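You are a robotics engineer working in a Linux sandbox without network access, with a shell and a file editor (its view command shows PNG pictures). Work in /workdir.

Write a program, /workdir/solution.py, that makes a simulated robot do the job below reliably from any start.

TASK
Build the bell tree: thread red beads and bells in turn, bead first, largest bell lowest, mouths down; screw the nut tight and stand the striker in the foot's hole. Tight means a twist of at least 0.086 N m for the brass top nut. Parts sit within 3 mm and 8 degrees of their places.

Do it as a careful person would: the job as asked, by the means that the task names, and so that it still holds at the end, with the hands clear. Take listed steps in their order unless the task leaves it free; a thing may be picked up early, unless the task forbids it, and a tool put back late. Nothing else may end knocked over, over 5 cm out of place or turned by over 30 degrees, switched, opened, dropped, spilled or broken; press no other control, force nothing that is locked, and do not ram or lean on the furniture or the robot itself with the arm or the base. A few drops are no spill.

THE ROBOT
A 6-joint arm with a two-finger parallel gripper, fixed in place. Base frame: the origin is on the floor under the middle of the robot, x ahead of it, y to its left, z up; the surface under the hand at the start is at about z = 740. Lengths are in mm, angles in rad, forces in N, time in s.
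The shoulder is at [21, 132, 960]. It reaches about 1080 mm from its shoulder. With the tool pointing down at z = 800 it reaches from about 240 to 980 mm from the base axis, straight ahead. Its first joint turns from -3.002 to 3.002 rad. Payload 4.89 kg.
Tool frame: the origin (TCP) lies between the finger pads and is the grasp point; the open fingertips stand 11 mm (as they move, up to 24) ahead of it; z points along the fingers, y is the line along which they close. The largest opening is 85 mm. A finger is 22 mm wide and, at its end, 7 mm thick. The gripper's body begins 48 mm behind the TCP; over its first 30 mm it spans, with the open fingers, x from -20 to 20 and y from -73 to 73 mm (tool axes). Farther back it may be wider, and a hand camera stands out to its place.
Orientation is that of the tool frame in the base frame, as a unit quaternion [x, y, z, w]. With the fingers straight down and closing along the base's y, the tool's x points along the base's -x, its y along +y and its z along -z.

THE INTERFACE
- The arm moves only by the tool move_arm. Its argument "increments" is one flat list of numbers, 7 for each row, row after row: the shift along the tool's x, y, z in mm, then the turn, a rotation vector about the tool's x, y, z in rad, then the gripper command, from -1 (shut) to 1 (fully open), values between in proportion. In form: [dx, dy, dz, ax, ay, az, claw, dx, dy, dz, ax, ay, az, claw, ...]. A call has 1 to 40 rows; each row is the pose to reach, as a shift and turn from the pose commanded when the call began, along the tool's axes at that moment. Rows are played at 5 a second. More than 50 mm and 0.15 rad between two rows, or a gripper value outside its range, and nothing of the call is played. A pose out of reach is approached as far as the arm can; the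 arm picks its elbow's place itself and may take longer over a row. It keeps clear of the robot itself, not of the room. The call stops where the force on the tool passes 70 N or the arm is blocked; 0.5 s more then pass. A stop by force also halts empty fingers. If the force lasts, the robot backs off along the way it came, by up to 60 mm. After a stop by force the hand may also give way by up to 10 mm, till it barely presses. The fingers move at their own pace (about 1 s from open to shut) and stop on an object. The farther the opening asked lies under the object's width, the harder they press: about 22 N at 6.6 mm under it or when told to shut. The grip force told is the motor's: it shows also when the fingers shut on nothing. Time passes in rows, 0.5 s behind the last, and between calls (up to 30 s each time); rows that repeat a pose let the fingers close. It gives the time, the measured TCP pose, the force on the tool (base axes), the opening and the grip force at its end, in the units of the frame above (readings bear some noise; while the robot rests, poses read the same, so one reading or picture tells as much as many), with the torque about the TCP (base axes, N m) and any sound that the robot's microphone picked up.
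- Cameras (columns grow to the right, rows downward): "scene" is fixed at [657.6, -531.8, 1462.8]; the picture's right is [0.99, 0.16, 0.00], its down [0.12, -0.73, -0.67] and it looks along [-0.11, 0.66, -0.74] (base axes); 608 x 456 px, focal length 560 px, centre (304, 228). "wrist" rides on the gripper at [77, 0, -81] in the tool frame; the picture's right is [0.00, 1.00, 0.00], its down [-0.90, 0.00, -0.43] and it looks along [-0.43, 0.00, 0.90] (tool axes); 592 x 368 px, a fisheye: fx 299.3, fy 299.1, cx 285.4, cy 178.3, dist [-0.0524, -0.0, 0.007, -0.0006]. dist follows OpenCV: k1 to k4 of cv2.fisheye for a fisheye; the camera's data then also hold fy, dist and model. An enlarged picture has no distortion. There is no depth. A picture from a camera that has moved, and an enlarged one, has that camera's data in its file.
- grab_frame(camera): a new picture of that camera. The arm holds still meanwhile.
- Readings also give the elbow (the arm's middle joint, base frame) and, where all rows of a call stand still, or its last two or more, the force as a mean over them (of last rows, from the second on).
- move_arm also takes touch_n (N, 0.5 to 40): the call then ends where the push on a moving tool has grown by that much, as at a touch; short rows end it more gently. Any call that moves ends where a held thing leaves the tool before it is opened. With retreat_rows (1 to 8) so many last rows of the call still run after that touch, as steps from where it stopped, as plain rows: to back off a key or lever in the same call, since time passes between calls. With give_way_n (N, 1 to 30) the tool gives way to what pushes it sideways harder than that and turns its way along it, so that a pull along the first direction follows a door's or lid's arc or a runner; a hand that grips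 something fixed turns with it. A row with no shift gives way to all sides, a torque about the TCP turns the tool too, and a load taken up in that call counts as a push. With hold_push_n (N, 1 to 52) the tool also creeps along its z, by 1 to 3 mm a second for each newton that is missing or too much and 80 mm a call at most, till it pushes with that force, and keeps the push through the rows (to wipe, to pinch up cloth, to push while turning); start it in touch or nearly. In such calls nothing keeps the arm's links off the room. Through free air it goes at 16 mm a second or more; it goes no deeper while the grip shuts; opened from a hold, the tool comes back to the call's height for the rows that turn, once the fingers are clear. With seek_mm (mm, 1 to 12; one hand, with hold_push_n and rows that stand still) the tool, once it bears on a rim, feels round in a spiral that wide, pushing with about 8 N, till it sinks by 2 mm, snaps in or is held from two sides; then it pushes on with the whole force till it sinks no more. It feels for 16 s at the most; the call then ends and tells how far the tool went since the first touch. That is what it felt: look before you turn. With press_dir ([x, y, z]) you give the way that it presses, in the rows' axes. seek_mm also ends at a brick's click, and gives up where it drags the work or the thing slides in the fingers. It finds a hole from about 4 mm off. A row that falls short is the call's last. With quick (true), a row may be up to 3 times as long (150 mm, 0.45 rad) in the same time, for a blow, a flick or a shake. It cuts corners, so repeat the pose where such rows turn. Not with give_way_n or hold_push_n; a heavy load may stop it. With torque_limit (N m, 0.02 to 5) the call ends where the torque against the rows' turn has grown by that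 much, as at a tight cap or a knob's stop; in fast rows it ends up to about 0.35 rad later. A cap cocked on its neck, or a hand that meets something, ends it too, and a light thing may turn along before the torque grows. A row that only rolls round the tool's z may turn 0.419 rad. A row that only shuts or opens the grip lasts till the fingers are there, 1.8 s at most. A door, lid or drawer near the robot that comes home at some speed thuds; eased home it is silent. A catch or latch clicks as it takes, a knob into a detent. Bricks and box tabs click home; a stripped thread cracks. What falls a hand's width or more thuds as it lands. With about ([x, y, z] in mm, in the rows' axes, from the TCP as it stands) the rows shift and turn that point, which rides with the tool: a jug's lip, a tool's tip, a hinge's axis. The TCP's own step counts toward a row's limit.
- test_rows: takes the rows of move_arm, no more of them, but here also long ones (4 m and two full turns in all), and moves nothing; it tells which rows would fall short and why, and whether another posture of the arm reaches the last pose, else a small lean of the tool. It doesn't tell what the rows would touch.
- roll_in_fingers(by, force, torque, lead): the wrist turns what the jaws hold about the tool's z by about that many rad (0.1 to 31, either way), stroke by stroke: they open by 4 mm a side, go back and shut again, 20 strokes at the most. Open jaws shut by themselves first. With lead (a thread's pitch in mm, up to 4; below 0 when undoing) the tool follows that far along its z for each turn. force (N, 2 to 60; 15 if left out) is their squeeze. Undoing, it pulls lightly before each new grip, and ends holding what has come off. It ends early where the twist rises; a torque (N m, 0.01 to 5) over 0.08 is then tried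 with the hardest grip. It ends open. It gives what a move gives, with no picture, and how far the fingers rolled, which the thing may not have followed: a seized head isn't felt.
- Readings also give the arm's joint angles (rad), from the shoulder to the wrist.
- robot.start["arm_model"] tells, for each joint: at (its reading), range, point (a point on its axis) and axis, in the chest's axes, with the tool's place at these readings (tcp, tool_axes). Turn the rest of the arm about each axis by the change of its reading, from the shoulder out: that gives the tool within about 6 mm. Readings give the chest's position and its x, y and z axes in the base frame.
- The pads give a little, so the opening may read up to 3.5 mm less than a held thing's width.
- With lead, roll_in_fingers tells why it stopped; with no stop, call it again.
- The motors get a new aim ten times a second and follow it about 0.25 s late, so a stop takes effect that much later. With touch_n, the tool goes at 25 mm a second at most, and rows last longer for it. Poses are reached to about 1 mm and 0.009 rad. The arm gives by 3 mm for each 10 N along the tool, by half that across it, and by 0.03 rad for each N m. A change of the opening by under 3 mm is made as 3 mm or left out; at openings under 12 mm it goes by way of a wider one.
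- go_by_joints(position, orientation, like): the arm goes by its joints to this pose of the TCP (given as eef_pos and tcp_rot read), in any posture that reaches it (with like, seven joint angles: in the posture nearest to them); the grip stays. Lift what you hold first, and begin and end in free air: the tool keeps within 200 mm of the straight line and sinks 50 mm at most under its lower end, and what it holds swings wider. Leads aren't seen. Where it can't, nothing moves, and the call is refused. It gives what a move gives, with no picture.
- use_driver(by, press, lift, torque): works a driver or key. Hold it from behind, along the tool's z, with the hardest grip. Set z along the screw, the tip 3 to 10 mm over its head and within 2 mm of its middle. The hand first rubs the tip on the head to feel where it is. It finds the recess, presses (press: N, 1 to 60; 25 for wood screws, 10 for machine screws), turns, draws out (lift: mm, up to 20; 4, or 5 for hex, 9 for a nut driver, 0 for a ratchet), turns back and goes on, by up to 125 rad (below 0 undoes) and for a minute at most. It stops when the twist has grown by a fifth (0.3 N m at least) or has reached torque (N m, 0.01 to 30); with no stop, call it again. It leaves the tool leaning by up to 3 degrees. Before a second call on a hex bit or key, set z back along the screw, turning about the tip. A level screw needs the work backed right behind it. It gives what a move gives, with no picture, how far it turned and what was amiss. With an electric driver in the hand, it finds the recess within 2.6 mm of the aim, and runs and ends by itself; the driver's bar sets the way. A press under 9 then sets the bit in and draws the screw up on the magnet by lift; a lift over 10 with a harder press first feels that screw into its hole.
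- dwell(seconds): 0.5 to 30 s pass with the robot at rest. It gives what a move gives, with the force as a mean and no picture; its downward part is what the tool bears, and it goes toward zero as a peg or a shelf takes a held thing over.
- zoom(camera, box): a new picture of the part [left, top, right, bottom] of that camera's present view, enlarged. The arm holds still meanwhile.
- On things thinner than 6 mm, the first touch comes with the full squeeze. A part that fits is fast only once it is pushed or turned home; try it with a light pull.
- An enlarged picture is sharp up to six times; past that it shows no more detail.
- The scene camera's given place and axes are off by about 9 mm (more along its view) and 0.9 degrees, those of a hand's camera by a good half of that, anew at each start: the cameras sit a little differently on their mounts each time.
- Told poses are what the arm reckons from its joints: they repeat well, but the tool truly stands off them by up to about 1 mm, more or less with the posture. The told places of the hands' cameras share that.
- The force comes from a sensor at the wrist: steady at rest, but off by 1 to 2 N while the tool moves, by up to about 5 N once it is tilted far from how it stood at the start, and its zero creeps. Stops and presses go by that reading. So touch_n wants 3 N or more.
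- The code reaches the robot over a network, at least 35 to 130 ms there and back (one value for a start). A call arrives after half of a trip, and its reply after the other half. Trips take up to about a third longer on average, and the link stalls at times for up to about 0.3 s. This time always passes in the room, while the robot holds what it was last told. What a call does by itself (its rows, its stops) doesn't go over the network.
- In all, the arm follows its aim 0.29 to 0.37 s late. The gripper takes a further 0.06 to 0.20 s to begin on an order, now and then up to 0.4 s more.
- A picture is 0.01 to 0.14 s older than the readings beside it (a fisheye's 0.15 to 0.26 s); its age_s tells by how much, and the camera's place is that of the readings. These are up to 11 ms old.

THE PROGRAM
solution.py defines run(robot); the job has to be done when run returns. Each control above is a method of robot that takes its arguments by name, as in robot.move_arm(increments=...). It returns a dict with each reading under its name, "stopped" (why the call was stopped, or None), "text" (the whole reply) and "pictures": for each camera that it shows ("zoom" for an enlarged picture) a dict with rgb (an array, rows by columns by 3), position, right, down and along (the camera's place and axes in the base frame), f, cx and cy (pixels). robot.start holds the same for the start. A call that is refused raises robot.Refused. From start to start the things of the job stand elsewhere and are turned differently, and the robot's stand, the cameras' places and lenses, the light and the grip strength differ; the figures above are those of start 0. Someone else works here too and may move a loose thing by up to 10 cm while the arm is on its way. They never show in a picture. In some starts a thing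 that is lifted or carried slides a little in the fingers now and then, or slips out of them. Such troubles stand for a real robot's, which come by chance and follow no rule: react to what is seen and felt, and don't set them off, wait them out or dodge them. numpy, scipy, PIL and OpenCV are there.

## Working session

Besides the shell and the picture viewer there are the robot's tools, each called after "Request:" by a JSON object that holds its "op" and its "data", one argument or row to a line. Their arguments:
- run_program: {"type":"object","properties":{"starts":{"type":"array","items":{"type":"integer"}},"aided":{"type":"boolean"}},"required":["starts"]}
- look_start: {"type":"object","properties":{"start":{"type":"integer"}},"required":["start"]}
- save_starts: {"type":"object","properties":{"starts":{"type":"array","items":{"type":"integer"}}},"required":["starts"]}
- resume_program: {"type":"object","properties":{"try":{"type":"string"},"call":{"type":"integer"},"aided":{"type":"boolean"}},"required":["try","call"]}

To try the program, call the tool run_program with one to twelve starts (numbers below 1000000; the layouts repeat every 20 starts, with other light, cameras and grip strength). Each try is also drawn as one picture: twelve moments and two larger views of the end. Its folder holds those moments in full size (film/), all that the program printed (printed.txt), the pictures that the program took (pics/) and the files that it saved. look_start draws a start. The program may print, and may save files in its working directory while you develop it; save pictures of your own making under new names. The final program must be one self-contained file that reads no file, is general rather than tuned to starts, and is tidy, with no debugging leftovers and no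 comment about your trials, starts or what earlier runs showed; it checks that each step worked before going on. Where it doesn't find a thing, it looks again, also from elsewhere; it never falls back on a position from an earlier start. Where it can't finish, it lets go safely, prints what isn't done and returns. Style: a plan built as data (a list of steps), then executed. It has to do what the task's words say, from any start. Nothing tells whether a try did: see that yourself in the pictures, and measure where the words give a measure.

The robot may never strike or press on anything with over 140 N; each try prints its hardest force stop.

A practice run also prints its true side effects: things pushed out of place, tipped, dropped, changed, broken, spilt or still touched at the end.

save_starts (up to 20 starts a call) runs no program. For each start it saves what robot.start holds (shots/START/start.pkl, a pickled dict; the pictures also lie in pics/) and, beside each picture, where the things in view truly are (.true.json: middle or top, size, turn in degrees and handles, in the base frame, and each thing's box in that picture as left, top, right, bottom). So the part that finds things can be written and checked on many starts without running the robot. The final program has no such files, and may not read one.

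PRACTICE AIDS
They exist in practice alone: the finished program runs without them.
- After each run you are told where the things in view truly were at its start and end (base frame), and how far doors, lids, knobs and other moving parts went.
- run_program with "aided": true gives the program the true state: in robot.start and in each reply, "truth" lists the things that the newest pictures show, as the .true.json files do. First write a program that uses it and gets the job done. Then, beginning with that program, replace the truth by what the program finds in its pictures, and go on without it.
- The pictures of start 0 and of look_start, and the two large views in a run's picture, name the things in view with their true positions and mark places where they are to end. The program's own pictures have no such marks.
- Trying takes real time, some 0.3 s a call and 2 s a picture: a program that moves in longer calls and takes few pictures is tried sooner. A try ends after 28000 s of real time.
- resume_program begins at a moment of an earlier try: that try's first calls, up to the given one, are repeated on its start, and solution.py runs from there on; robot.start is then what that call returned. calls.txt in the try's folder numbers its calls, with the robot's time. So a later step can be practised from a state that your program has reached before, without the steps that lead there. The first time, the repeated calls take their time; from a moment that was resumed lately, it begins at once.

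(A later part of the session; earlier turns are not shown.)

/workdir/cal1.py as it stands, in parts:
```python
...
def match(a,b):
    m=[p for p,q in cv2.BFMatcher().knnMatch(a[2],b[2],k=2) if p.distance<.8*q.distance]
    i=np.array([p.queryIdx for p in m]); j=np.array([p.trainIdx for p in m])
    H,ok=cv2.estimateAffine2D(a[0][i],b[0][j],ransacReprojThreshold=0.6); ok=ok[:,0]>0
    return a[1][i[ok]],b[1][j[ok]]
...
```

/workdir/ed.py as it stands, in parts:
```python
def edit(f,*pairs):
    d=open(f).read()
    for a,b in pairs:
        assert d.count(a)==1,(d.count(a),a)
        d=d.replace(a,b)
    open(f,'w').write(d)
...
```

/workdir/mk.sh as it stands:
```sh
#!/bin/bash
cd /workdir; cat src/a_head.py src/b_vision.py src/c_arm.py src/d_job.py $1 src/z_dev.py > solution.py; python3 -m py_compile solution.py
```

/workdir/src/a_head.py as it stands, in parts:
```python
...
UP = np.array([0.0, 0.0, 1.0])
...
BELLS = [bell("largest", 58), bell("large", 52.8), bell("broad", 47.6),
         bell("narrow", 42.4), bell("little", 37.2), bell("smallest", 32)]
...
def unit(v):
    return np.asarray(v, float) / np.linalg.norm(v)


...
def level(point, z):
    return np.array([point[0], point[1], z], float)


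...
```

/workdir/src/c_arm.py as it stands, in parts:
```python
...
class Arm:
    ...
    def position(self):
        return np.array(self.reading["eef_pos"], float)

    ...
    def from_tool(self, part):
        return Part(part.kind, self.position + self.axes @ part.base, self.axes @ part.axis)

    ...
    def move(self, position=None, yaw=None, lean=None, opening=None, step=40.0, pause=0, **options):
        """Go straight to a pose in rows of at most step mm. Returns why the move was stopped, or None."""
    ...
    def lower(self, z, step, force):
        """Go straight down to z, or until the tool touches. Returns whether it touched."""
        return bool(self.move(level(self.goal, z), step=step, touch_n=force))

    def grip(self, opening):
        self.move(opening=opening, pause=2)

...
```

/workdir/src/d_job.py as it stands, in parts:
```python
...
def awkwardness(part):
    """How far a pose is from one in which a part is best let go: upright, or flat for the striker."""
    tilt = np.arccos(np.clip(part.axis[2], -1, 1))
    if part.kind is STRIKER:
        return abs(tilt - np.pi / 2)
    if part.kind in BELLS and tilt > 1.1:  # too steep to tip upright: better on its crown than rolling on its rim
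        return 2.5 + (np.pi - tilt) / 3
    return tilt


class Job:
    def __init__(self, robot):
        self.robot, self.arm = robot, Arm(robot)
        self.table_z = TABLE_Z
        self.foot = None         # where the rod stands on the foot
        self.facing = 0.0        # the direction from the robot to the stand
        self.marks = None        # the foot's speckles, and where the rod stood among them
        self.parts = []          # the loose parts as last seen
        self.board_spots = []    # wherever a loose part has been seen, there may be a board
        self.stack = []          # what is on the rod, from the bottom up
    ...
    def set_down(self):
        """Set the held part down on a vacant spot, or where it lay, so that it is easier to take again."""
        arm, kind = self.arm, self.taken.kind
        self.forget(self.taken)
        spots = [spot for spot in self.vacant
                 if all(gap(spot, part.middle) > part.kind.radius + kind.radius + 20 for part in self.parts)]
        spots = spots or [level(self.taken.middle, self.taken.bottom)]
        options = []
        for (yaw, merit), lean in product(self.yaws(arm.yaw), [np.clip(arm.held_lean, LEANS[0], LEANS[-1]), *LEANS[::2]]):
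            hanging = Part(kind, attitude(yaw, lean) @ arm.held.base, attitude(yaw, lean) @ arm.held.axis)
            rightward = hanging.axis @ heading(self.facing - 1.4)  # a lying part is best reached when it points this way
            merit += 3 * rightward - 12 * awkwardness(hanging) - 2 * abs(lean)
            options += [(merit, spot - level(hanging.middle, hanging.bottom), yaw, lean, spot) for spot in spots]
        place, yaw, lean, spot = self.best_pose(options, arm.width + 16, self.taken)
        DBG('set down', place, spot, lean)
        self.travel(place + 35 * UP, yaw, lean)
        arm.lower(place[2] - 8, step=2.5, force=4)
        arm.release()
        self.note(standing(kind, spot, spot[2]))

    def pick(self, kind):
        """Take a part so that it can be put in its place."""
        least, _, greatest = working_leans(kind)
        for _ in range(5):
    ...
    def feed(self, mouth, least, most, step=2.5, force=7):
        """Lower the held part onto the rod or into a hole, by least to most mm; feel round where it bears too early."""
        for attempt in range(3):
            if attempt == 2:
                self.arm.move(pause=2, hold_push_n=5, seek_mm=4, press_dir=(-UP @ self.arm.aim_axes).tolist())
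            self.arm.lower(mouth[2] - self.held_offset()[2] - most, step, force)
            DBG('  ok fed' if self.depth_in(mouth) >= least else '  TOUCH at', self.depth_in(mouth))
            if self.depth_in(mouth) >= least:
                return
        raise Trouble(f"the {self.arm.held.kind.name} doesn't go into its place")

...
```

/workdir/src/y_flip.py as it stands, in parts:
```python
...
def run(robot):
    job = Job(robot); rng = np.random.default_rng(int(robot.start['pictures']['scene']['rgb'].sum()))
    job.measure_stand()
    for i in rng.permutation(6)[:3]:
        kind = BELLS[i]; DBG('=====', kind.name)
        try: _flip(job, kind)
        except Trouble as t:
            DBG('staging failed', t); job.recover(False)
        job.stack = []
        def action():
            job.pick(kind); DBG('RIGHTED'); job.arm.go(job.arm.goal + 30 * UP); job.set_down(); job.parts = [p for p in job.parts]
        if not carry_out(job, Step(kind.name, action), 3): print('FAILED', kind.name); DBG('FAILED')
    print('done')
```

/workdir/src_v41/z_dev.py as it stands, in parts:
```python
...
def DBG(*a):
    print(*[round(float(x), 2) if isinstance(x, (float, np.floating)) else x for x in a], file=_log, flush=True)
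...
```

Request:
{"op": "run_program", "data": {
  "starts": [84,85,86,89],
  "aided": true
}}

```text
start 84: the program ran to its end; ended at 1131 s after 680 calls; force stops 0; side effects: none; picture: runs/028_start84/film.png
truly, at the start (base frame, mm): bell tree stand middle [635.0, 113.0, 838.0], turned -84.0 degrees; red spacer bead middle [603.0, -33.0, 768.0], turned -95.0 degrees; largest chime bell middle [593.0, 349.0, 768.0], turned -94.0 degrees; red spacer bead middle [597.0, -97.0, 768.0], turned -95.0 degrees; large chime bell middle [675.0, 254.0, 768.0], turned -94.0 degrees; red spacer bead middle [592.0, -162.0, 768.0], turned -95.0 degrees; broad chime bell middle [500.0, 265.0, 768.0], turned -94.0 degrees; red spacer bead middle [538.0, -27.0, 768.0], turned -95.0 degrees; narrow chime bell middle [681.0, 344.0, 768.0], turned -94.0 degrees; red spacer bead middle [532.0, -92.0, 768.0], turned -95.0 degrees; little chime bell middle [505.0, 354.0, 768.0], turned -94.0 degrees; red spacer bead middle [527.0, -157.0, 768.0], turned -95.0 degrees; smallest chime bell middle [588.0, 259.0, 768.0], turned -94.0 degrees; wooden striker middle [661.0, -148.0, 791.0], turned -95.0 degrees; brass top nut middle [669.0, -58.0, 767.0], turned -95.0 degrees; bell board middle [590.0, 304.0, 749.0], turned -94.0 degrees
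truly, at the end (base frame, mm): bell tree stand middle [635.0, 113.0, 838.0], turned -84.0 degrees; red spacer bead middle [603.0, -33.0, 768.0], turned -95.0 degrees; largest chime bell middle [593.0, 348.0, 768.0], turned -118.0 degrees; red spacer bead middle [597.0, -97.0, 768.0], turned -95.0 degrees; large chime bell middle [675.0, 253.0, 768.0], turned -93.0 degrees; red spacer bead middle [592.0, -162.0, 768.0], turned -95.0 degrees; broad chime bell middle [500.0, 265.0, 768.0], turned -94.0 degrees; red spacer bead middle [538.0, -27.0, 768.0], turned -95.0 degrees; narrow chime bell middle [681.0, 344.0, 768.0], turned -94.0 degrees; red spacer bead middle [532.0, -92.0, 768.0], turned -95.0 degrees; little chime bell middle [505.0, 354.0, 768.0], turned -94.0 degrees; red spacer bead middle [527.0, -157.0, 768.0], turned -95.0 degrees; smallest chime bell middle [588.0, 258.0, 768.0], turned -93.0 degrees; wooden striker middle [661.0, -148.0, 791.0], turned -95.0 degrees; brass top nut middle [669.0, -58.0, 767.0], turned -95.0 degrees; bell board middle [590.0, 304.0, 749.0], turned -94.0 degrees
While trying to largest bell: the largest bell doesn't stay upright.
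While trying to largest bell: the largest bell doesn't stay upright.
While trying to largest bell: the largest bell doesn't stay upright.
FAILED largest bell
done

start 85: the program ran to its end; ended at 1778 s after 1069 calls; force stops 0; side effects: none; picture: runs/028_start85/film.png
truly, at the start (base frame, mm): bell tree stand middle [420.0, 654.0, 838.0], turned -36.0 degrees; red spacer bead middle [511.0, 547.0, 768.0], turned -45.0 degrees; largest chime bell middle [244.0, 814.0, 768.0], turned -43.0 degrees; red spacer bead middle [557.0, 501.0, 768.0], turned -45.0 degrees; large chime bell middle [370.0, 817.0, 768.0], turned -43.0 degrees; red spacer bead middle [603.0, 455.0, 768.0], turned -45.0 degrees; broad chime bell middle [250.0, 689.0, 768.0], turned -43.0 degrees; red spacer bead middle [465.0, 501.0, 768.0], turned -45.0 degrees; narrow chime bell middle [304.0, 879.0, 768.0], turned -43.0 degrees; red spacer bead middle [511.0, 455.0, 768.0], turned -45.0 degrees; little chime bell middle [184.0, 750.0, 768.0], turned -43.0 degrees; red spacer bead middle [557.0, 409.0, 768.0], turned -45.0 degrees; smallest chime bell middle [310.0, 753.0, 768.0], turned -43.0 degrees; wooden striker middle [637.0, 517.0, 791.0], turned -45.0 degrees; brass top nut middle [573.0, 581.0, 767.0], turned -45.0 degrees; bell board middle [277.0, 784.0, 749.0], turned -43.0 degrees
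truly, at the end (base frame, mm): bell tree stand middle [420.0, 654.0, 838.0], turned -36.0 degrees; red spacer bead middle [511.0, 547.0, 768.0], turned -45.0 degrees; largest chime bell middle [231.0, 826.0, 768.0], turned 97.0 degrees; red spacer bead middle [557.0, 501.0, 768.0], turned -45.0 degrees; large chime bell middle [370.0, 817.0, 768.0], turned -43.0 degrees; red spacer bead middle [603.0, 455.0, 768.0], turned -45.0 degrees; broad chime bell middle [249.0, 689.0, 768.0], turned -43.0 degrees; red spacer bead middle [465.0, 501.0, 768.0], turned -45.0 degrees; narrow chime bell middle [291.0, 959.0, 759.0], turned 82.0 degrees; red spacer bead middle [511.0, 455.0, 768.0], turned -45.0 degrees; little chime bell middle [184.0, 750.0, 768.0], turned -43.0 degrees; red spacer bead middle [557.0, 409.0, 768.0], turned -45.0 degrees; smallest chime bell middle [309.0, 754.0, 768.0], turned -25.0 degrees; wooden striker middle [637.0, 517.0, 791.0], turned -45.0 degrees; brass top nut middle [573.0, 581.0, 767.0], turned -45.0 degrees; bell board middle [277.0, 784.0, 749.0], turned -43.0 degrees
While trying to smallest bell: the smallest bell doesn't stay upright.
While trying to largest bell: the largest bell doesn't stay upright.
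While trying to largest bell: the largest bell doesn't stay upright.
While trying to largest bell: the largest bell slipped out of the fingers.
FAILED largest bell
While trying to narrow bell: the narrow bell slipped out of the fingers.
While trying to narrow bell: the narrow bell slipped out of the fingers.
While trying to narrow bell: the fingers met something.
FAILED narrow bell
done

start 86: the program ran to its end; ended at 1656 s after 1004 calls; force stops 0; side effects: none; picture: runs/028_start86/film.png
truly, at the start (base frame, mm): bell tree stand middle [704.0, 58.0, 838.0], turned -85.0 degrees; red spacer bead middle [691.0, -79.0, 768.0], turned -89.0 degrees; largest chime bell middle [720.0, 300.0, 768.0], turned -85.0 degrees; red spacer bead middle [692.0, -144.0, 768.0], turned -89.0 degrees; large chime bell middle [815.0, 217.0, 768.0], turned -85.0 degrees; red spacer bead middle [693.0, -209.0, 768.0], turned -89.0 degrees; broad chime bell middle [640.0, 202.0, 768.0], turned -85.0 degrees; red spacer bead middle [626.0, -80.0, 768.0], turned -89.0 degrees; narrow chime bell middle [807.0, 307.0, 768.0], turned -85.0 degrees; red spacer bead middle [627.0, -145.0, 768.0], turned -89.0 degrees; little chime bell middle [632.0, 292.0, 768.0], turned -85.0 degrees; red spacer bead middle [628.0, -210.0, 768.0], turned -89.0 degrees; smallest chime bell middle [727.0, 210.0, 768.0], turned -85.0 degrees; wooden striker middle [761.0, -188.0, 791.0], turned -89.0 degrees; brass top nut middle [759.0, -98.0, 767.0], turned -89.0 degrees; bead board middle [692.0, -144.0, 752.0], turned -89.0 degrees
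truly, at the end (base frame, mm): bell tree stand middle [704.0, 58.0, 838.0], turned -85.0 degrees; red spacer bead middle [691.0, -79.0, 768.0], turned -89.0 degrees; largest chime bell middle [720.0, 300.0, 768.0], turned -85.0 degrees; red spacer bead middle [692.0, -144.0, 768.0], turned -89.0 degrees; large chime bell middle [815.0, 217.0, 768.0], turned -85.0 degrees; red spacer bead middle [693.0, -209.0, 768.0], turned -89.0 degrees; broad chime bell middle [641.0, 204.0, 768.0], turned 31.0 degrees; red spacer bead middle [626.0, -80.0, 768.0], turned -89.0 degrees; narrow chime bell middle [808.0, 308.0, 768.0], turned -95.0 degrees; red spacer bead middle [627.0, -145.0, 768.0], turned -89.0 degrees; little chime bell middle [632.0, 292.0, 768.0], turned -85.0 degrees; red spacer bead middle [628.0, -210.0, 768.0], turned -89.0 degrees; smallest chime bell middle [727.0, 212.0, 768.0], turned 119.0 degrees; wooden striker middle [761.0, -188.0, 791.0], turned -89.0 degrees; brass top nut middle [759.0, -98.0, 767.0], turned -89.0 degrees; bell board middle [724.0, 255.0, 749.0], turned -85.0 degrees
While trying to broad bell: the broad bell doesn't stay upright.
While trying to broad bell: the broad bell doesn't stay upright.
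While trying to broad bell: the broad bell doesn't stay upright.
FAILED broad bell
While trying to narrow bell: the narrow bell doesn't stay upright.
While trying to narrow bell: the narrow bell slipped out of the fingers.
done

start 89: the program ran to its end; ended at 1647 s after 1015 calls; force stops 0; side effects: none; picture: runs/028_start89/film.png
truly, at the start (base frame, mm): bell tree stand middle [763.0, 4.0, 838.0], turned -83.0 degrees; red spacer bead middle [739.0, -137.0, 768.0], turned -86.0 degrees; largest chime bell middle [740.0, 246.0, 768.0], turned -91.0 degrees; red spacer bead middle [743.0, -202.0, 768.0], turned -86.0 degrees; large chime bell middle [827.0, 155.0, 768.0], turned -91.0 degrees; red spacer bead middle [748.0, -267.0, 768.0], turned -86.0 degrees; broad chime bell middle [651.0, 158.0, 768.0], turned -91.0 degrees; red spacer bead middle [674.0, -142.0, 768.0], turned -86.0 degrees; narrow chime bell middle [828.0, 245.0, 768.0], turned -91.0 degrees; red spacer bead middle [678.0, -207.0, 768.0], turned -86.0 degrees; little chime bell middle [652.0, 248.0, 768.0], turned -91.0 degrees; red spacer bead middle [683.0, -271.0, 768.0], turned -86.0 degrees; smallest chime bell middle [739.0, 156.0, 768.0], turned -91.0 degrees; wooden striker middle [814.0, -243.0, 791.0], turned -86.0 degrees; brass top nut middle [808.0, -153.0, 767.0], turned -86.0 degrees; bell board middle [740.0, 201.0, 749.0], turned -91.0 degrees
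truly, at the end (base frame, mm): bell tree stand middle [763.0, 4.0, 838.0], turned -83.0 degrees; red spacer bead middle [739.0, -137.0, 768.0], turned -86.0 degrees; largest chime bell middle [740.0, 246.0, 768.0], turned -91.0 degrees; red spacer bead middle [743.0, -202.0, 768.0], turned -86.0 degrees; large chime bell middle [827.0, 155.0, 768.0], turned 77.0 degrees; red spacer bead middle [748.0, -267.0, 768.0], turned -86.0 degrees; broad chime bell middle [651.0, 157.0, 768.0], turned -139.0 degrees; red spacer bead middle [674.0, -142.0, 768.0], turned -86.0 degrees; narrow chime bell middle [828.0, 244.0, 768.0], turned 45.0 degrees; red spacer bead middle [678.0, -207.0, 768.0], turned -86.0 degrees; little chime bell middle [652.0, 248.0, 768.0], turned -91.0 degrees; red spacer bead middle [683.0, -271.0, 768.0], turned -86.0 degrees; smallest chime bell middle [739.0, 156.0, 768.0], turned -91.0 degrees; wooden striker middle [814.0, -243.0, 791.0], turned -86.0 degrees; brass top nut middle [808.0, -153.0, 767.0], turned -86.0 degrees; bell board middle [740.0, 201.0, 749.0], turned -91.0 degrees
While trying to narrow bell: the narrow bell doesn't stay upright.
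While trying to narrow bell: the narrow bell doesn't stay upright.
While trying to narrow bell: the narrow bell doesn't stay upright.
FAILED narrow bell
While trying to large bell: the large bell doesn't stay upright.
done
```

```bash
cd /workdir && cat > an6.py <<'EOF'
import sys,re
for run in sys.argv[1:]:
    print('##',run); L=open(f'runs/{run}/dbg.txt').read().split('\n'); row=None; pose=None; last=''; rows=[]
    for l in L:
        m=re.match(r"\s+#(\d+) (\w+) \S+ \[([^\]]*)\] F \[([^\]]*)\]",l)
        if m: last=m
        if l.startswith('====='): rows.append([l]); row=None
        if l.startswith('  pose') and 'None' not in l: pose=[round(float(x),2) for x in re.findall(r'-?\d+\.?\d*(?:e-?\d+)?',l.replace('float64',''))]
        if l.startswith('setting'): row=[f'#{last.group(1)} grasp{pose[:3]} held {l.split()[2]}']; rows.append(row); st=0
        elif row is not None:
            if l.startswith('set down'): z=float(re.search(r'\[([^\]]*)\]',l).group(1).split()[2]); row.append(f'down{pose[:3]} z{z:.0f}'); st=1
            elif st==1 and m and "'touch_n': 4" in l: row.append(f"at {float(m.group(3).split(',')[2]):.0f}"+('T' if '!!' in l else '')); st=2
            elif l.startswith('    TRUE new') and st==2: row.append('->t'+l.split()[-1]); st=3
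            elif l.startswith('TROUBLE'): row.append('!'+l[-22:])
            elif l.startswith('RIGHTED'): row.append('RIGHTED'); row=None
    prev=None
    for r in rows[:int(60)]:
        s=' '.join(r); k=re.sub(r'[#\d.\-]','',s)
        if k!=prev: print(s)
        prev=k
EOF
python3 an6.py 028_start84 028_start85 028_start86 028_start89 | cut -c1-150
```

```text
## 028_start84
===== smallest bell
===== largest bell
#135 grasp[1.0, 0.9, 6.0] held -2.23 down[1.5, 0.1, 6.0] z797 at 797T
#203 grasp[1.0, 0.9, 5.64] held -2.24 down[1.5, 0.1, 6.0] z797 at 797T ->t180
#236 grasp[-0.5, 0.9, 5.61] held -2.24 down[-0.5, 0.9, 6.0] z785 at 785T
#271 grasp[-1.7, 0.9, 6.0] held -2.23 down[-1.7, 0.9, 6.0] z785 at 785T !l doesn't stay upright
#310 grasp[0.0, 0.9, 5.61] held -2.25 down[0.6, 0.7, 6.0] z787 at 787T ->t180
#345 grasp[0.1, 0.9, 5.64] held -2.25 down[0.6, 0.7, 6.0] z787 at 788T
#450 grasp[0.0, 0.9, 5.59] held -2.26 down[0.0, 0.9, 5.89] z785 at 785T !l doesn't stay upright
#489 grasp[-0.8, 0.7, 6.0] held -2.44 down[-0.8, 0.7, 6.0] z786 at 786T
#629 grasp[-0.8, 0.7, 6.0] held -2.44 down[-0.8, 0.7, 6.0] z786 at 786T !l doesn't stay upright
===== large bell
## 028_start85
===== smallest bell
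#101 grasp[1.27, 0.5, 6.0] held -1.73 down[1.6, -0.7, 6.0] z784 at 783T ->t180
#135 grasp[-0.1, 0.9, 6.0] held -2.25 down[0.1, 0.9, 6.0] z787 at 787T
#172 grasp[0.8, 0.9, 6.0] held -2.24 down[1.5, 0.1, 6.0] z792 at 792T ->t128
#239 grasp[-2.07, 0.5, 6.0] held -1.73 down[2.1, -0.7, 6.0] z784 at 784T ->t0 !l doesn't stay upright RIGHTED
===== largest bell
#329 grasp[-0.6, 0.9, 5.64] held -2.25 down[-0.6, 0.9, 5.89] z785 at 785T
#467 grasp[0.2, 0.9, 5.65] held -2.26 down[1.3, 0.1, 6.0] z798 at 797T !l doesn't stay upright
#503 grasp[-0.4, 0.9, 5.65] held -2.26 down[-0.4, 0.9, 5.6] z785 at 785T
#643 grasp[-0.4, 0.9, 5.6] held -2.25 down[-0.4, 0.9, 5.61] z785 at 785T !l doesn't stay upright
#682 grasp[0.4, 0.7, 6.0] held -2.45 down[0.4, 0.7, 6.0] z788 at 787T
#750 grasp[0.5, 0.7, 6.0] held -2.46 down[1.3, 0.1, 6.0] z795 at 809T ->t180 !ped out of the fingers
===== narrow bell
#813 grasp[-0.2, 0.9, 4.45] held -2.27 down[0.0, 0.9, 6.0] z787 at 787T
#954 grasp[0.2, 0.9, 6.0] held -2.26 down[0.1, 0.9, 6.0] z787 !ped out of the fingers
#988 grasp[0.0, 0.9, 6.0] held -2.28 down[0.0, 0.9, 6.0] z787 at 787T
#1035 grasp[0.0, 0.9, 6.0] held -2.25 down[0.0, 0.9, 6.0] z787 !ped out of the fingers ! fingers met something
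## 028_start86
===== smallest bell
#97 grasp[1.85, 0.7, 6.0] held -1.54 down[1.2, -0.9, 6.0] z777 at 781T ->t0 RIGHTED
===== broad bell
#177 grasp[-0.6, 0.9, 6.0] held -2.24 down[-0.6, 0.9, 6.0] z786 at 786T
#245 grasp[1.0, 0.9, 6.0] held -2.22 down[1.5, 0.1, 6.0] z795 at 794T ->t180
#278 grasp[0.9, 0.9, 6.0] held -2.23 down[1.5, 0.1, 6.0] z794 at 794T
#311 grasp[-0.4, 0.9, 6.0] held -2.24 down[-0.4, 0.9, 6.0] z785 at 787T !l doesn't stay upright
#350 grasp[0.9, 0.9, 6.0] held -2.21 down[1.5, 0.1, 6.0] z795 at 794T
#482 grasp[0.9, 0.9, 6.0] held -2.25 down[1.5, 0.1, 6.0] z794 at 794T !l doesn't stay upright
#518 grasp[0.6, 0.9, 6.0] held -2.22 down[1.4, 0.1, 6.0] z795 at 794T
#650 grasp[0.5, 0.9, 6.0] held -2.22 down[1.4, 0.1, 6.0] z795 at 794T !l doesn't stay upright
===== narrow bell
#709 grasp[1.7, 0.9, 6.0] held -2.23 down[1.7, 0.1, 6.0] z793 at 793T ->t180
#741 grasp[0.4, 0.9, 6.0] held -2.26 down[1.3, 0.1, 6.0] z794 at 793T
#839 grasp[0.3, 0.9, 6.0] held -2.25 down[0.4, 0.9, 6.0] z787 at 786T !l doesn't stay upright
#877 grasp[1.9, 0.9, 6.0] held -2.21 down[1.8, 0.1, 6.0] z793 at 793T
#941 grasp[1.8, 0.9, 6.0] held -2.23 down[1.8, 0.1, 6.0] z793 !ped out of the fingers
#971 grasp[1.41, 0.4, 6.0] held -2.14 down[-1.3, -1.1, 0.58] z782 at 781T ->t0 RIGHTED
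## 028_start89
===== broad bell
#96 grasp[-0.7, 0.9, 6.0] held -2.26 down[-1.5, -1.3, 1.61] z782 at 781T ->t0 RIGHTED
===== narrow bell
#180 grasp[-0.6, 0.9, 6.0] held -2.25 down[-0.6, 0.9, 6.0] z787 at 787T
#214 grasp[1.9, 0.9, 6.0] held -2.23 down[1.8, 0.1, 6.0] z794 at 795T ->t180
#247 grasp[1.9, 0.9, 6.0] held -2.23 down[1.8, 0.1, 6.0] z794 at 795T
#314 grasp[0.4, 0.9, 6.0] held -2.25 down[1.3, 0.1, 6.0] z794 at 795T ->t180 !l doesn't stay upright
#350 grasp[-0.5, 0.9, 6.0] held -2.25 down[-0.5, 0.9, 6.0] z787 at 787T
#486 grasp[-0.4, 0.9, 6.0] held -2.26 down[-0.5, 0.9, 6.0] z788 at 788T !l doesn't stay upright
#524 grasp[0.4, 0.9, 6.0] held -2.27 down[1.3, 0.1, 6.0] z795 at 796T
#656 grasp[0.4, 0.9, 6.0] held -2.25 down[0.4, 0.9, 6.0] z787 at 787T !l doesn't stay upright
===== large bell
#786 grasp[0.1, 0.9, 6.0] held -2.27 down[0.2, 0.9, 6.0] z786 at 786T
#821 grasp[-0.3, 0.9, 6.0] held -2.27 down[-0.3, 0.9, 6.0] z786 at 786T ->t180
#908 grasp[-0.4, 0.9, 6.0] held -2.26 down[-0.3, 0.9, 6.0] z786 at 786T
#943 grasp[-0.3, 0.9, 6.0] held -2.27 down[-0.3, 0.9, 6.0] z787 at 787T !l doesn't stay upright
#982 grasp[-1.3, -1.2, 5.59] held 1.93 down[-0.4, 0.9, 6.0] z790 at 790T ->t0 RIGHTED
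```

```bash
cd /workdir && cp -r src src_v52 && cat > e18.py <<'EOF'
from ed import *
edit('src/c_arm.py',
("    def grip(self, opening):\n",'''    def press_down(self, force, position=None, **how):
        """Bear down with a steady force, on the spot or on the way to a position."""
        self.move(position, hold_push_n=force, press_dir=(-UP @ self.aim_axes).tolist(), **how)

    def grip(self, opening):
'''))
edit('src/d_job.py',
("self.arm.move(pause=2, hold_push_n=5, seek_mm=4, press_dir=(-UP @ self.arm.aim_axes).tolist())","self.arm.press_down(5, pause=2, seek_mm=4)"),
("    if part.kind in BELLS and tilt > 1.1:","    if part.kind in BELLS and tilt > 1.7:"),
("class Job:\n",'''def drag(part):
    """The way along which a steep bell, bearing on its rim, is drawn so that it turns in the fingers toward upright."""
    if part.kind not in BELLS or not -0.2 < part.axis[2] < 0.7:
        return np.zeros(3)
    return unit(level(part.axis, 0)) * part.kind.radius * (part.axis[2] - 0.85)


class Job:
'''),
("""            options += [(merit, spot - level(hanging.middle, hanging.bottom), yaw, lean, spot) for spot in spots]
""","""            offset = level(hanging.middle, hanging.bottom) + drag(hanging)
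            options += [(merit, spot - offset, yaw, lean, spot) for spot in spots]
"""),
("""        arm.lower(place[2] - 8, step=2.5, force=4)
""","""        arm.lower(place[2] - 8, step=2.5, force=4)
        way = drag(arm.from_tool(arm.held))
        if way.any():
            arm.press_down(12, pause=2)
            arm.press_down(12, arm.goal + way, step=1)
            DBG('dragged', way)
"""))
EOF
python3 e18.py; sed -i 's/rng.permutation(6)\[:3\]/rng.permutation(6)[:2]/; s/Step(kind.name, action), 3)/Step(kind.name, action), 1)/' src/y_flip.py; ./mk.sh src/y_flip.py
```

```text
(no output)
```

Request:
{"op": "run_program", "data": {
  "starts": [84,85,86],
  "aided": true
}}

```text
start 84: the program ran to its end; ended at 266 s after 164 calls; force stops 0; side effects: none; picture: runs/029_start84/film.png
truly, at the start (base frame, mm): bell tree stand middle [635.0, 113.0, 838.0], turned -84.0 degrees; red spacer bead middle [603.0, -33.0, 768.0], turned -95.0 degrees; largest chime bell middle [593.0, 349.0, 768.0], turned -94.0 degrees; red spacer bead middle [597.0, -97.0, 768.0], turned -95.0 degrees; large chime bell middle [675.0, 254.0, 768.0], turned -94.0 degrees; red spacer bead middle [592.0, -162.0, 768.0], turned -95.0 degrees; broad chime bell middle [500.0, 265.0, 768.0], turned -94.0 degrees; red spacer bead middle [538.0, -27.0, 768.0], turned -95.0 degrees; narrow chime bell middle [681.0, 344.0, 768.0], turned -94.0 degrees; red spacer bead middle [532.0, -92.0, 768.0], turned -95.0 degrees; little chime bell middle [505.0, 354.0, 768.0], turned -94.0 degrees; red spacer bead middle [527.0, -157.0, 768.0], turned -95.0 degrees; smallest chime bell middle [588.0, 259.0, 768.0], turned -94.0 degrees; wooden striker middle [661.0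, -148.0, 791.0], turned -95.0 degrees; brass top nut middle [669.0, -58.0, 767.0], turned -95.0 degrees; bell board middle [590.0, 304.0, 749.0], turned -94.0 degrees
truly, at the end (base frame, mm): bell tree stand middle [635.0, 113.0, 838.0], turned -84.0 degrees; red spacer bead middle [603.0, -33.0, 768.0], turned -95.0 degrees; largest chime bell middle [593.0, 348.0, 768.0], turned -125.0 degrees; red spacer bead middle [597.0, -97.0, 768.0], turned -95.0 degrees; large chime bell middle [679.0, 284.0, 768.0], turned -94.0 degrees; red spacer bead middle [592.0, -162.0, 768.0], turned -95.0 degrees; broad chime bell middle [500.0, 265.0, 768.0], turned -94.0 degrees; red spacer bead middle [538.0, -27.0, 768.0], turned -95.0 degrees; narrow chime bell middle [681.0, 344.0, 768.0], turned -94.0 degrees; red spacer bead middle [532.0, -92.0, 768.0], turned -95.0 degrees; little chime bell middle [505.0, 354.0, 768.0], turned -94.0 degrees; red spacer bead middle [527.0, -157.0, 768.0], turned -95.0 degrees; smallest chime bell middle [589.0, 258.0, 768.0], turned -94.0 degrees; wooden striker middle [661.0, -148.0, 791.0], turned -95.0 degrees; brass top nut middle [669.0, -58.0, 767.0], turned -95.0 degrees; bell board middle [590.0, 304.0, 749.0], turned -94.0 degrees
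done

start 85: the program ran to its end; ended at 398 s after 238 calls; force stops 0; side effects: none; picture: runs/029_start85/film.png
truly, at the start (base frame, mm): bell tree stand middle [420.0, 654.0, 838.0], turned -36.0 degrees; red spacer bead middle [511.0, 547.0, 768.0], turned -45.0 degrees; largest chime bell middle [244.0, 814.0, 768.0], turned -43.0 degrees; red spacer bead middle [557.0, 501.0, 768.0], turned -45.0 degrees; large chime bell middle [370.0, 817.0, 768.0], turned -43.0 degrees; red spacer bead middle [603.0, 455.0, 768.0], turned -45.0 degrees; broad chime bell middle [250.0, 689.0, 768.0], turned -43.0 degrees; red spacer bead middle [465.0, 501.0, 768.0], turned -45.0 degrees; narrow chime bell middle [304.0, 879.0, 768.0], turned -43.0 degrees; red spacer bead middle [511.0, 455.0, 768.0], turned -45.0 degrees; little chime bell middle [184.0, 750.0, 768.0], turned -43.0 degrees; red spacer bead middle [557.0, 409.0, 768.0], turned -45.0 degrees; smallest chime bell middle [310.0, 753.0, 768.0], turned -43.0 degrees; wooden striker middle [637.0, 517.0, 791.0], turned -45.0 degrees; brass top nut middle [573.0, 581.0, 767.0], turned -45.0 degrees; bell board middle [277.0, 784.0, 749.0], turned -43.0 degrees
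truly, at the end (base frame, mm): bell tree stand middle [420.0, 654.0, 838.0], turned -36.0 degrees; red spacer bead middle [511.0, 547.0, 768.0], turned -45.0 degrees; largest chime bell middle [257.0, 829.0, 768.0], turned -117.0 degrees; red spacer bead middle [557.0, 501.0, 768.0], turned -45.0 degrees; large chime bell middle [370.0, 817.0, 768.0], turned -43.0 degrees; red spacer bead middle [603.0, 455.0, 768.0], turned -45.0 degrees; broad chime bell middle [249.0, 689.0, 768.0], turned -43.0 degrees; red spacer bead middle [465.0, 501.0, 768.0], turned -45.0 degrees; narrow chime bell middle [304.0, 879.0, 768.0], turned -43.0 degrees; red spacer bead middle [511.0, 455.0, 768.0], turned -45.0 degrees; little chime bell middle [184.0, 750.0, 768.0], turned -43.0 degrees; red spacer bead middle [557.0, 409.0, 768.0], turned -45.0 degrees; smallest chime bell middle [309.0, 753.0, 768.0], turned 93.0 degrees; wooden striker middle [637.0, 517.0, 791.0], turned -45.0 degrees; brass top nut middle [573.0, 581.0, 767.0], turned -45.0 degrees; bell board middle [277.0, 784.0, 749.0], turned -43.0 degrees
While trying to largest bell: the largest bell slipped out of the fingers.
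FAILED largest bell
done

start 86: the program ran to its end; ended at 604 s after 354 calls; force stops 0; side effects: none; picture: runs/029_start86/film.png
truly, at the start (base frame, mm): bell tree stand middle [704.0, 58.0, 838.0], turned -85.0 degrees; red spacer bead middle [691.0, -79.0, 768.0], turned -89.0 degrees; largest chime bell middle [720.0, 300.0, 768.0], turned -85.0 degrees; red spacer bead middle [692.0, -144.0, 768.0], turned -89.0 degrees; large chime bell middle [815.0, 217.0, 768.0], turned -85.0 degrees; red spacer bead middle [693.0, -209.0, 768.0], turned -89.0 degrees; broad chime bell middle [640.0, 202.0, 768.0], turned -85.0 degrees; red spacer bead middle [626.0, -80.0, 768.0], turned -89.0 degrees; narrow chime bell middle [807.0, 307.0, 768.0], turned -85.0 degrees; red spacer bead middle [627.0, -145.0, 768.0], turned -89.0 degrees; little chime bell middle [632.0, 292.0, 768.0], turned -85.0 degrees; red spacer bead middle [628.0, -210.0, 768.0], turned -89.0 degrees; smallest chime bell middle [727.0, 210.0, 768.0], turned -85.0 degrees; wooden striker middle [761.0, -188.0, 791.0], turned -89.0 degrees; brass top nut middle [759.0, -98.0, 767.0], turned -89.0 degrees; bead board middle [692.0, -144.0, 752.0], turned -89.0 degrees
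truly, at the end (base frame, mm): bell tree stand middle [704.0, 58.0, 838.0], turned -85.0 degrees; red spacer bead middle [691.0, -79.0, 768.0], turned -89.0 degrees; largest chime bell middle [720.0, 299.0, 768.0], turned -85.0 degrees; red spacer bead middle [692.0, -144.0, 768.0], turned -89.0 degrees; large chime bell middle [815.0, 217.0, 768.0], turned -85.0 degrees; red spacer bead middle [693.0, -209.0, 768.0], turned -89.0 degrees; broad chime bell middle [640.0, 204.0, 768.0], turned 15.0 degrees; red spacer bead middle [626.0, -80.0, 768.0], turned -89.0 degrees; narrow chime bell middle [807.0, 307.0, 768.0], turned -85.0 degrees; red spacer bead middle [627.0, -145.0, 768.0], turned -89.0 degrees; little chime bell middle [632.0, 292.0, 768.0], turned -85.0 degrees; red spacer bead middle [628.0, -210.0, 768.0], turned -89.0 degrees; smallest chime bell middle [720.0, 186.0, 768.0], turned -44.0 degrees; wooden striker middle [761.0, -188.0, 791.0], turned -89.0 degrees; brass top nut middle [759.0, -98.0, 767.0], turned -89.0 degrees; bell board middle [724.0, 255.0, 749.0], turned -85.0 degrees
While trying to smallest bell: the smallest bell doesn't stay upright.
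FAILED smallest bell
done
```

```bash
cd /workdir && ls && cat mk.sh final.sh && wc -l src/* && python3 an6.py 029_start84 029_start85 029_start86 2>&1 | tail -80
```

```text
__pycache__
an.py
an2.py
an3.py
an4.py
an5.py
an6.py
base.py
cal1.py
col1.py
e1.py
e10.py
e11.py
e12.py
e13.py
e14.py
e15.py
e16.py
e17.py
e18.py
e2.py
e3.py
e4.py
e5.py
e6.py
e7.py
e8.py
e9.py
ed.py
final.sh
ld.py
lint.py
m.png
m1.png
m2.png
me9.pkl
meas.py
mk.sh
mont.py
ov.txt
ov0.png
ov1.png
overview.py
pics
prof.pkl
prof.py
prof2.py
prof3.py
runs
sc.py
shots
solution.py
src
src_v1
src_v2
src_v3
src_v4
src_v41
src_v52
start0
t1.py
t2.py
t3.py
t4.py
t5.py
t6.py
t7.py
t8.py
tmp.py
v1.py
#!/bin/bash
cd /workdir; cat src/a_head.py src/b_vision.py src/c_arm.py src/d_job.py $1 src/z_dev.py > solution.py; python3 -m py_compile solution.py
#!/bin/bash
cd /workdir; cat src/a_head.py src/b_vision.py src/c_arm.py src/d_job.py | grep -v 'DBG(' > solution.py; python3 -m py_compile solution.py && wc -l solution.py
  130 src/a_head.py
  295 src/b_vision.py
  234 src/c_arm.py
  755 src/d_job.py
   13 src/y_cam.py
   30 src/y_flip.py
   76 src/y_scen.py
   34 src/y_slip.py
   42 src/z_dev.py
 1609 total
## 029_start84
===== smallest bell
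===== largest bell
#135 grasp[1.0, 0.9, 5.87] held -2.23 down[1.2, -1.1, 6.0] z790 at 791T ->t0 RIGHTED
## 029_start85
===== smallest bell
#101 grasp[0.8, 0.9, 6.0] held -2.24 down[1.5, -0.7, 6.0] z786 at 785T ->t180
#139 grasp[-0.1, 0.9, 6.0] held -2.26 down[1.5, -0.7, 6.0] z786 at 786T ->t0 RIGHTED
===== largest bell
#227 grasp[-0.4, 0.9, 5.64] held -2.26 down[1.8, -0.7, 6.0] z796 !ped out of the fingers
## 029_start86
===== smallest bell
#96 grasp[1.55, 0.5, 6.0] held -1.73 down[1.2, -0.9, 6.0] z779 at 781T ->t180
#246 grasp[0.5, 0.9, 6.0] held -2.24 down[1.2, -0.9, 6.0] z783 at 782T ->t180 !l doesn't stay upright
===== broad bell
#325 grasp[0.0, 0.9, 6.0] held -2.26 down[1.2, -0.9, 6.0] z790 at 790T ->t0 RIGHTED
```

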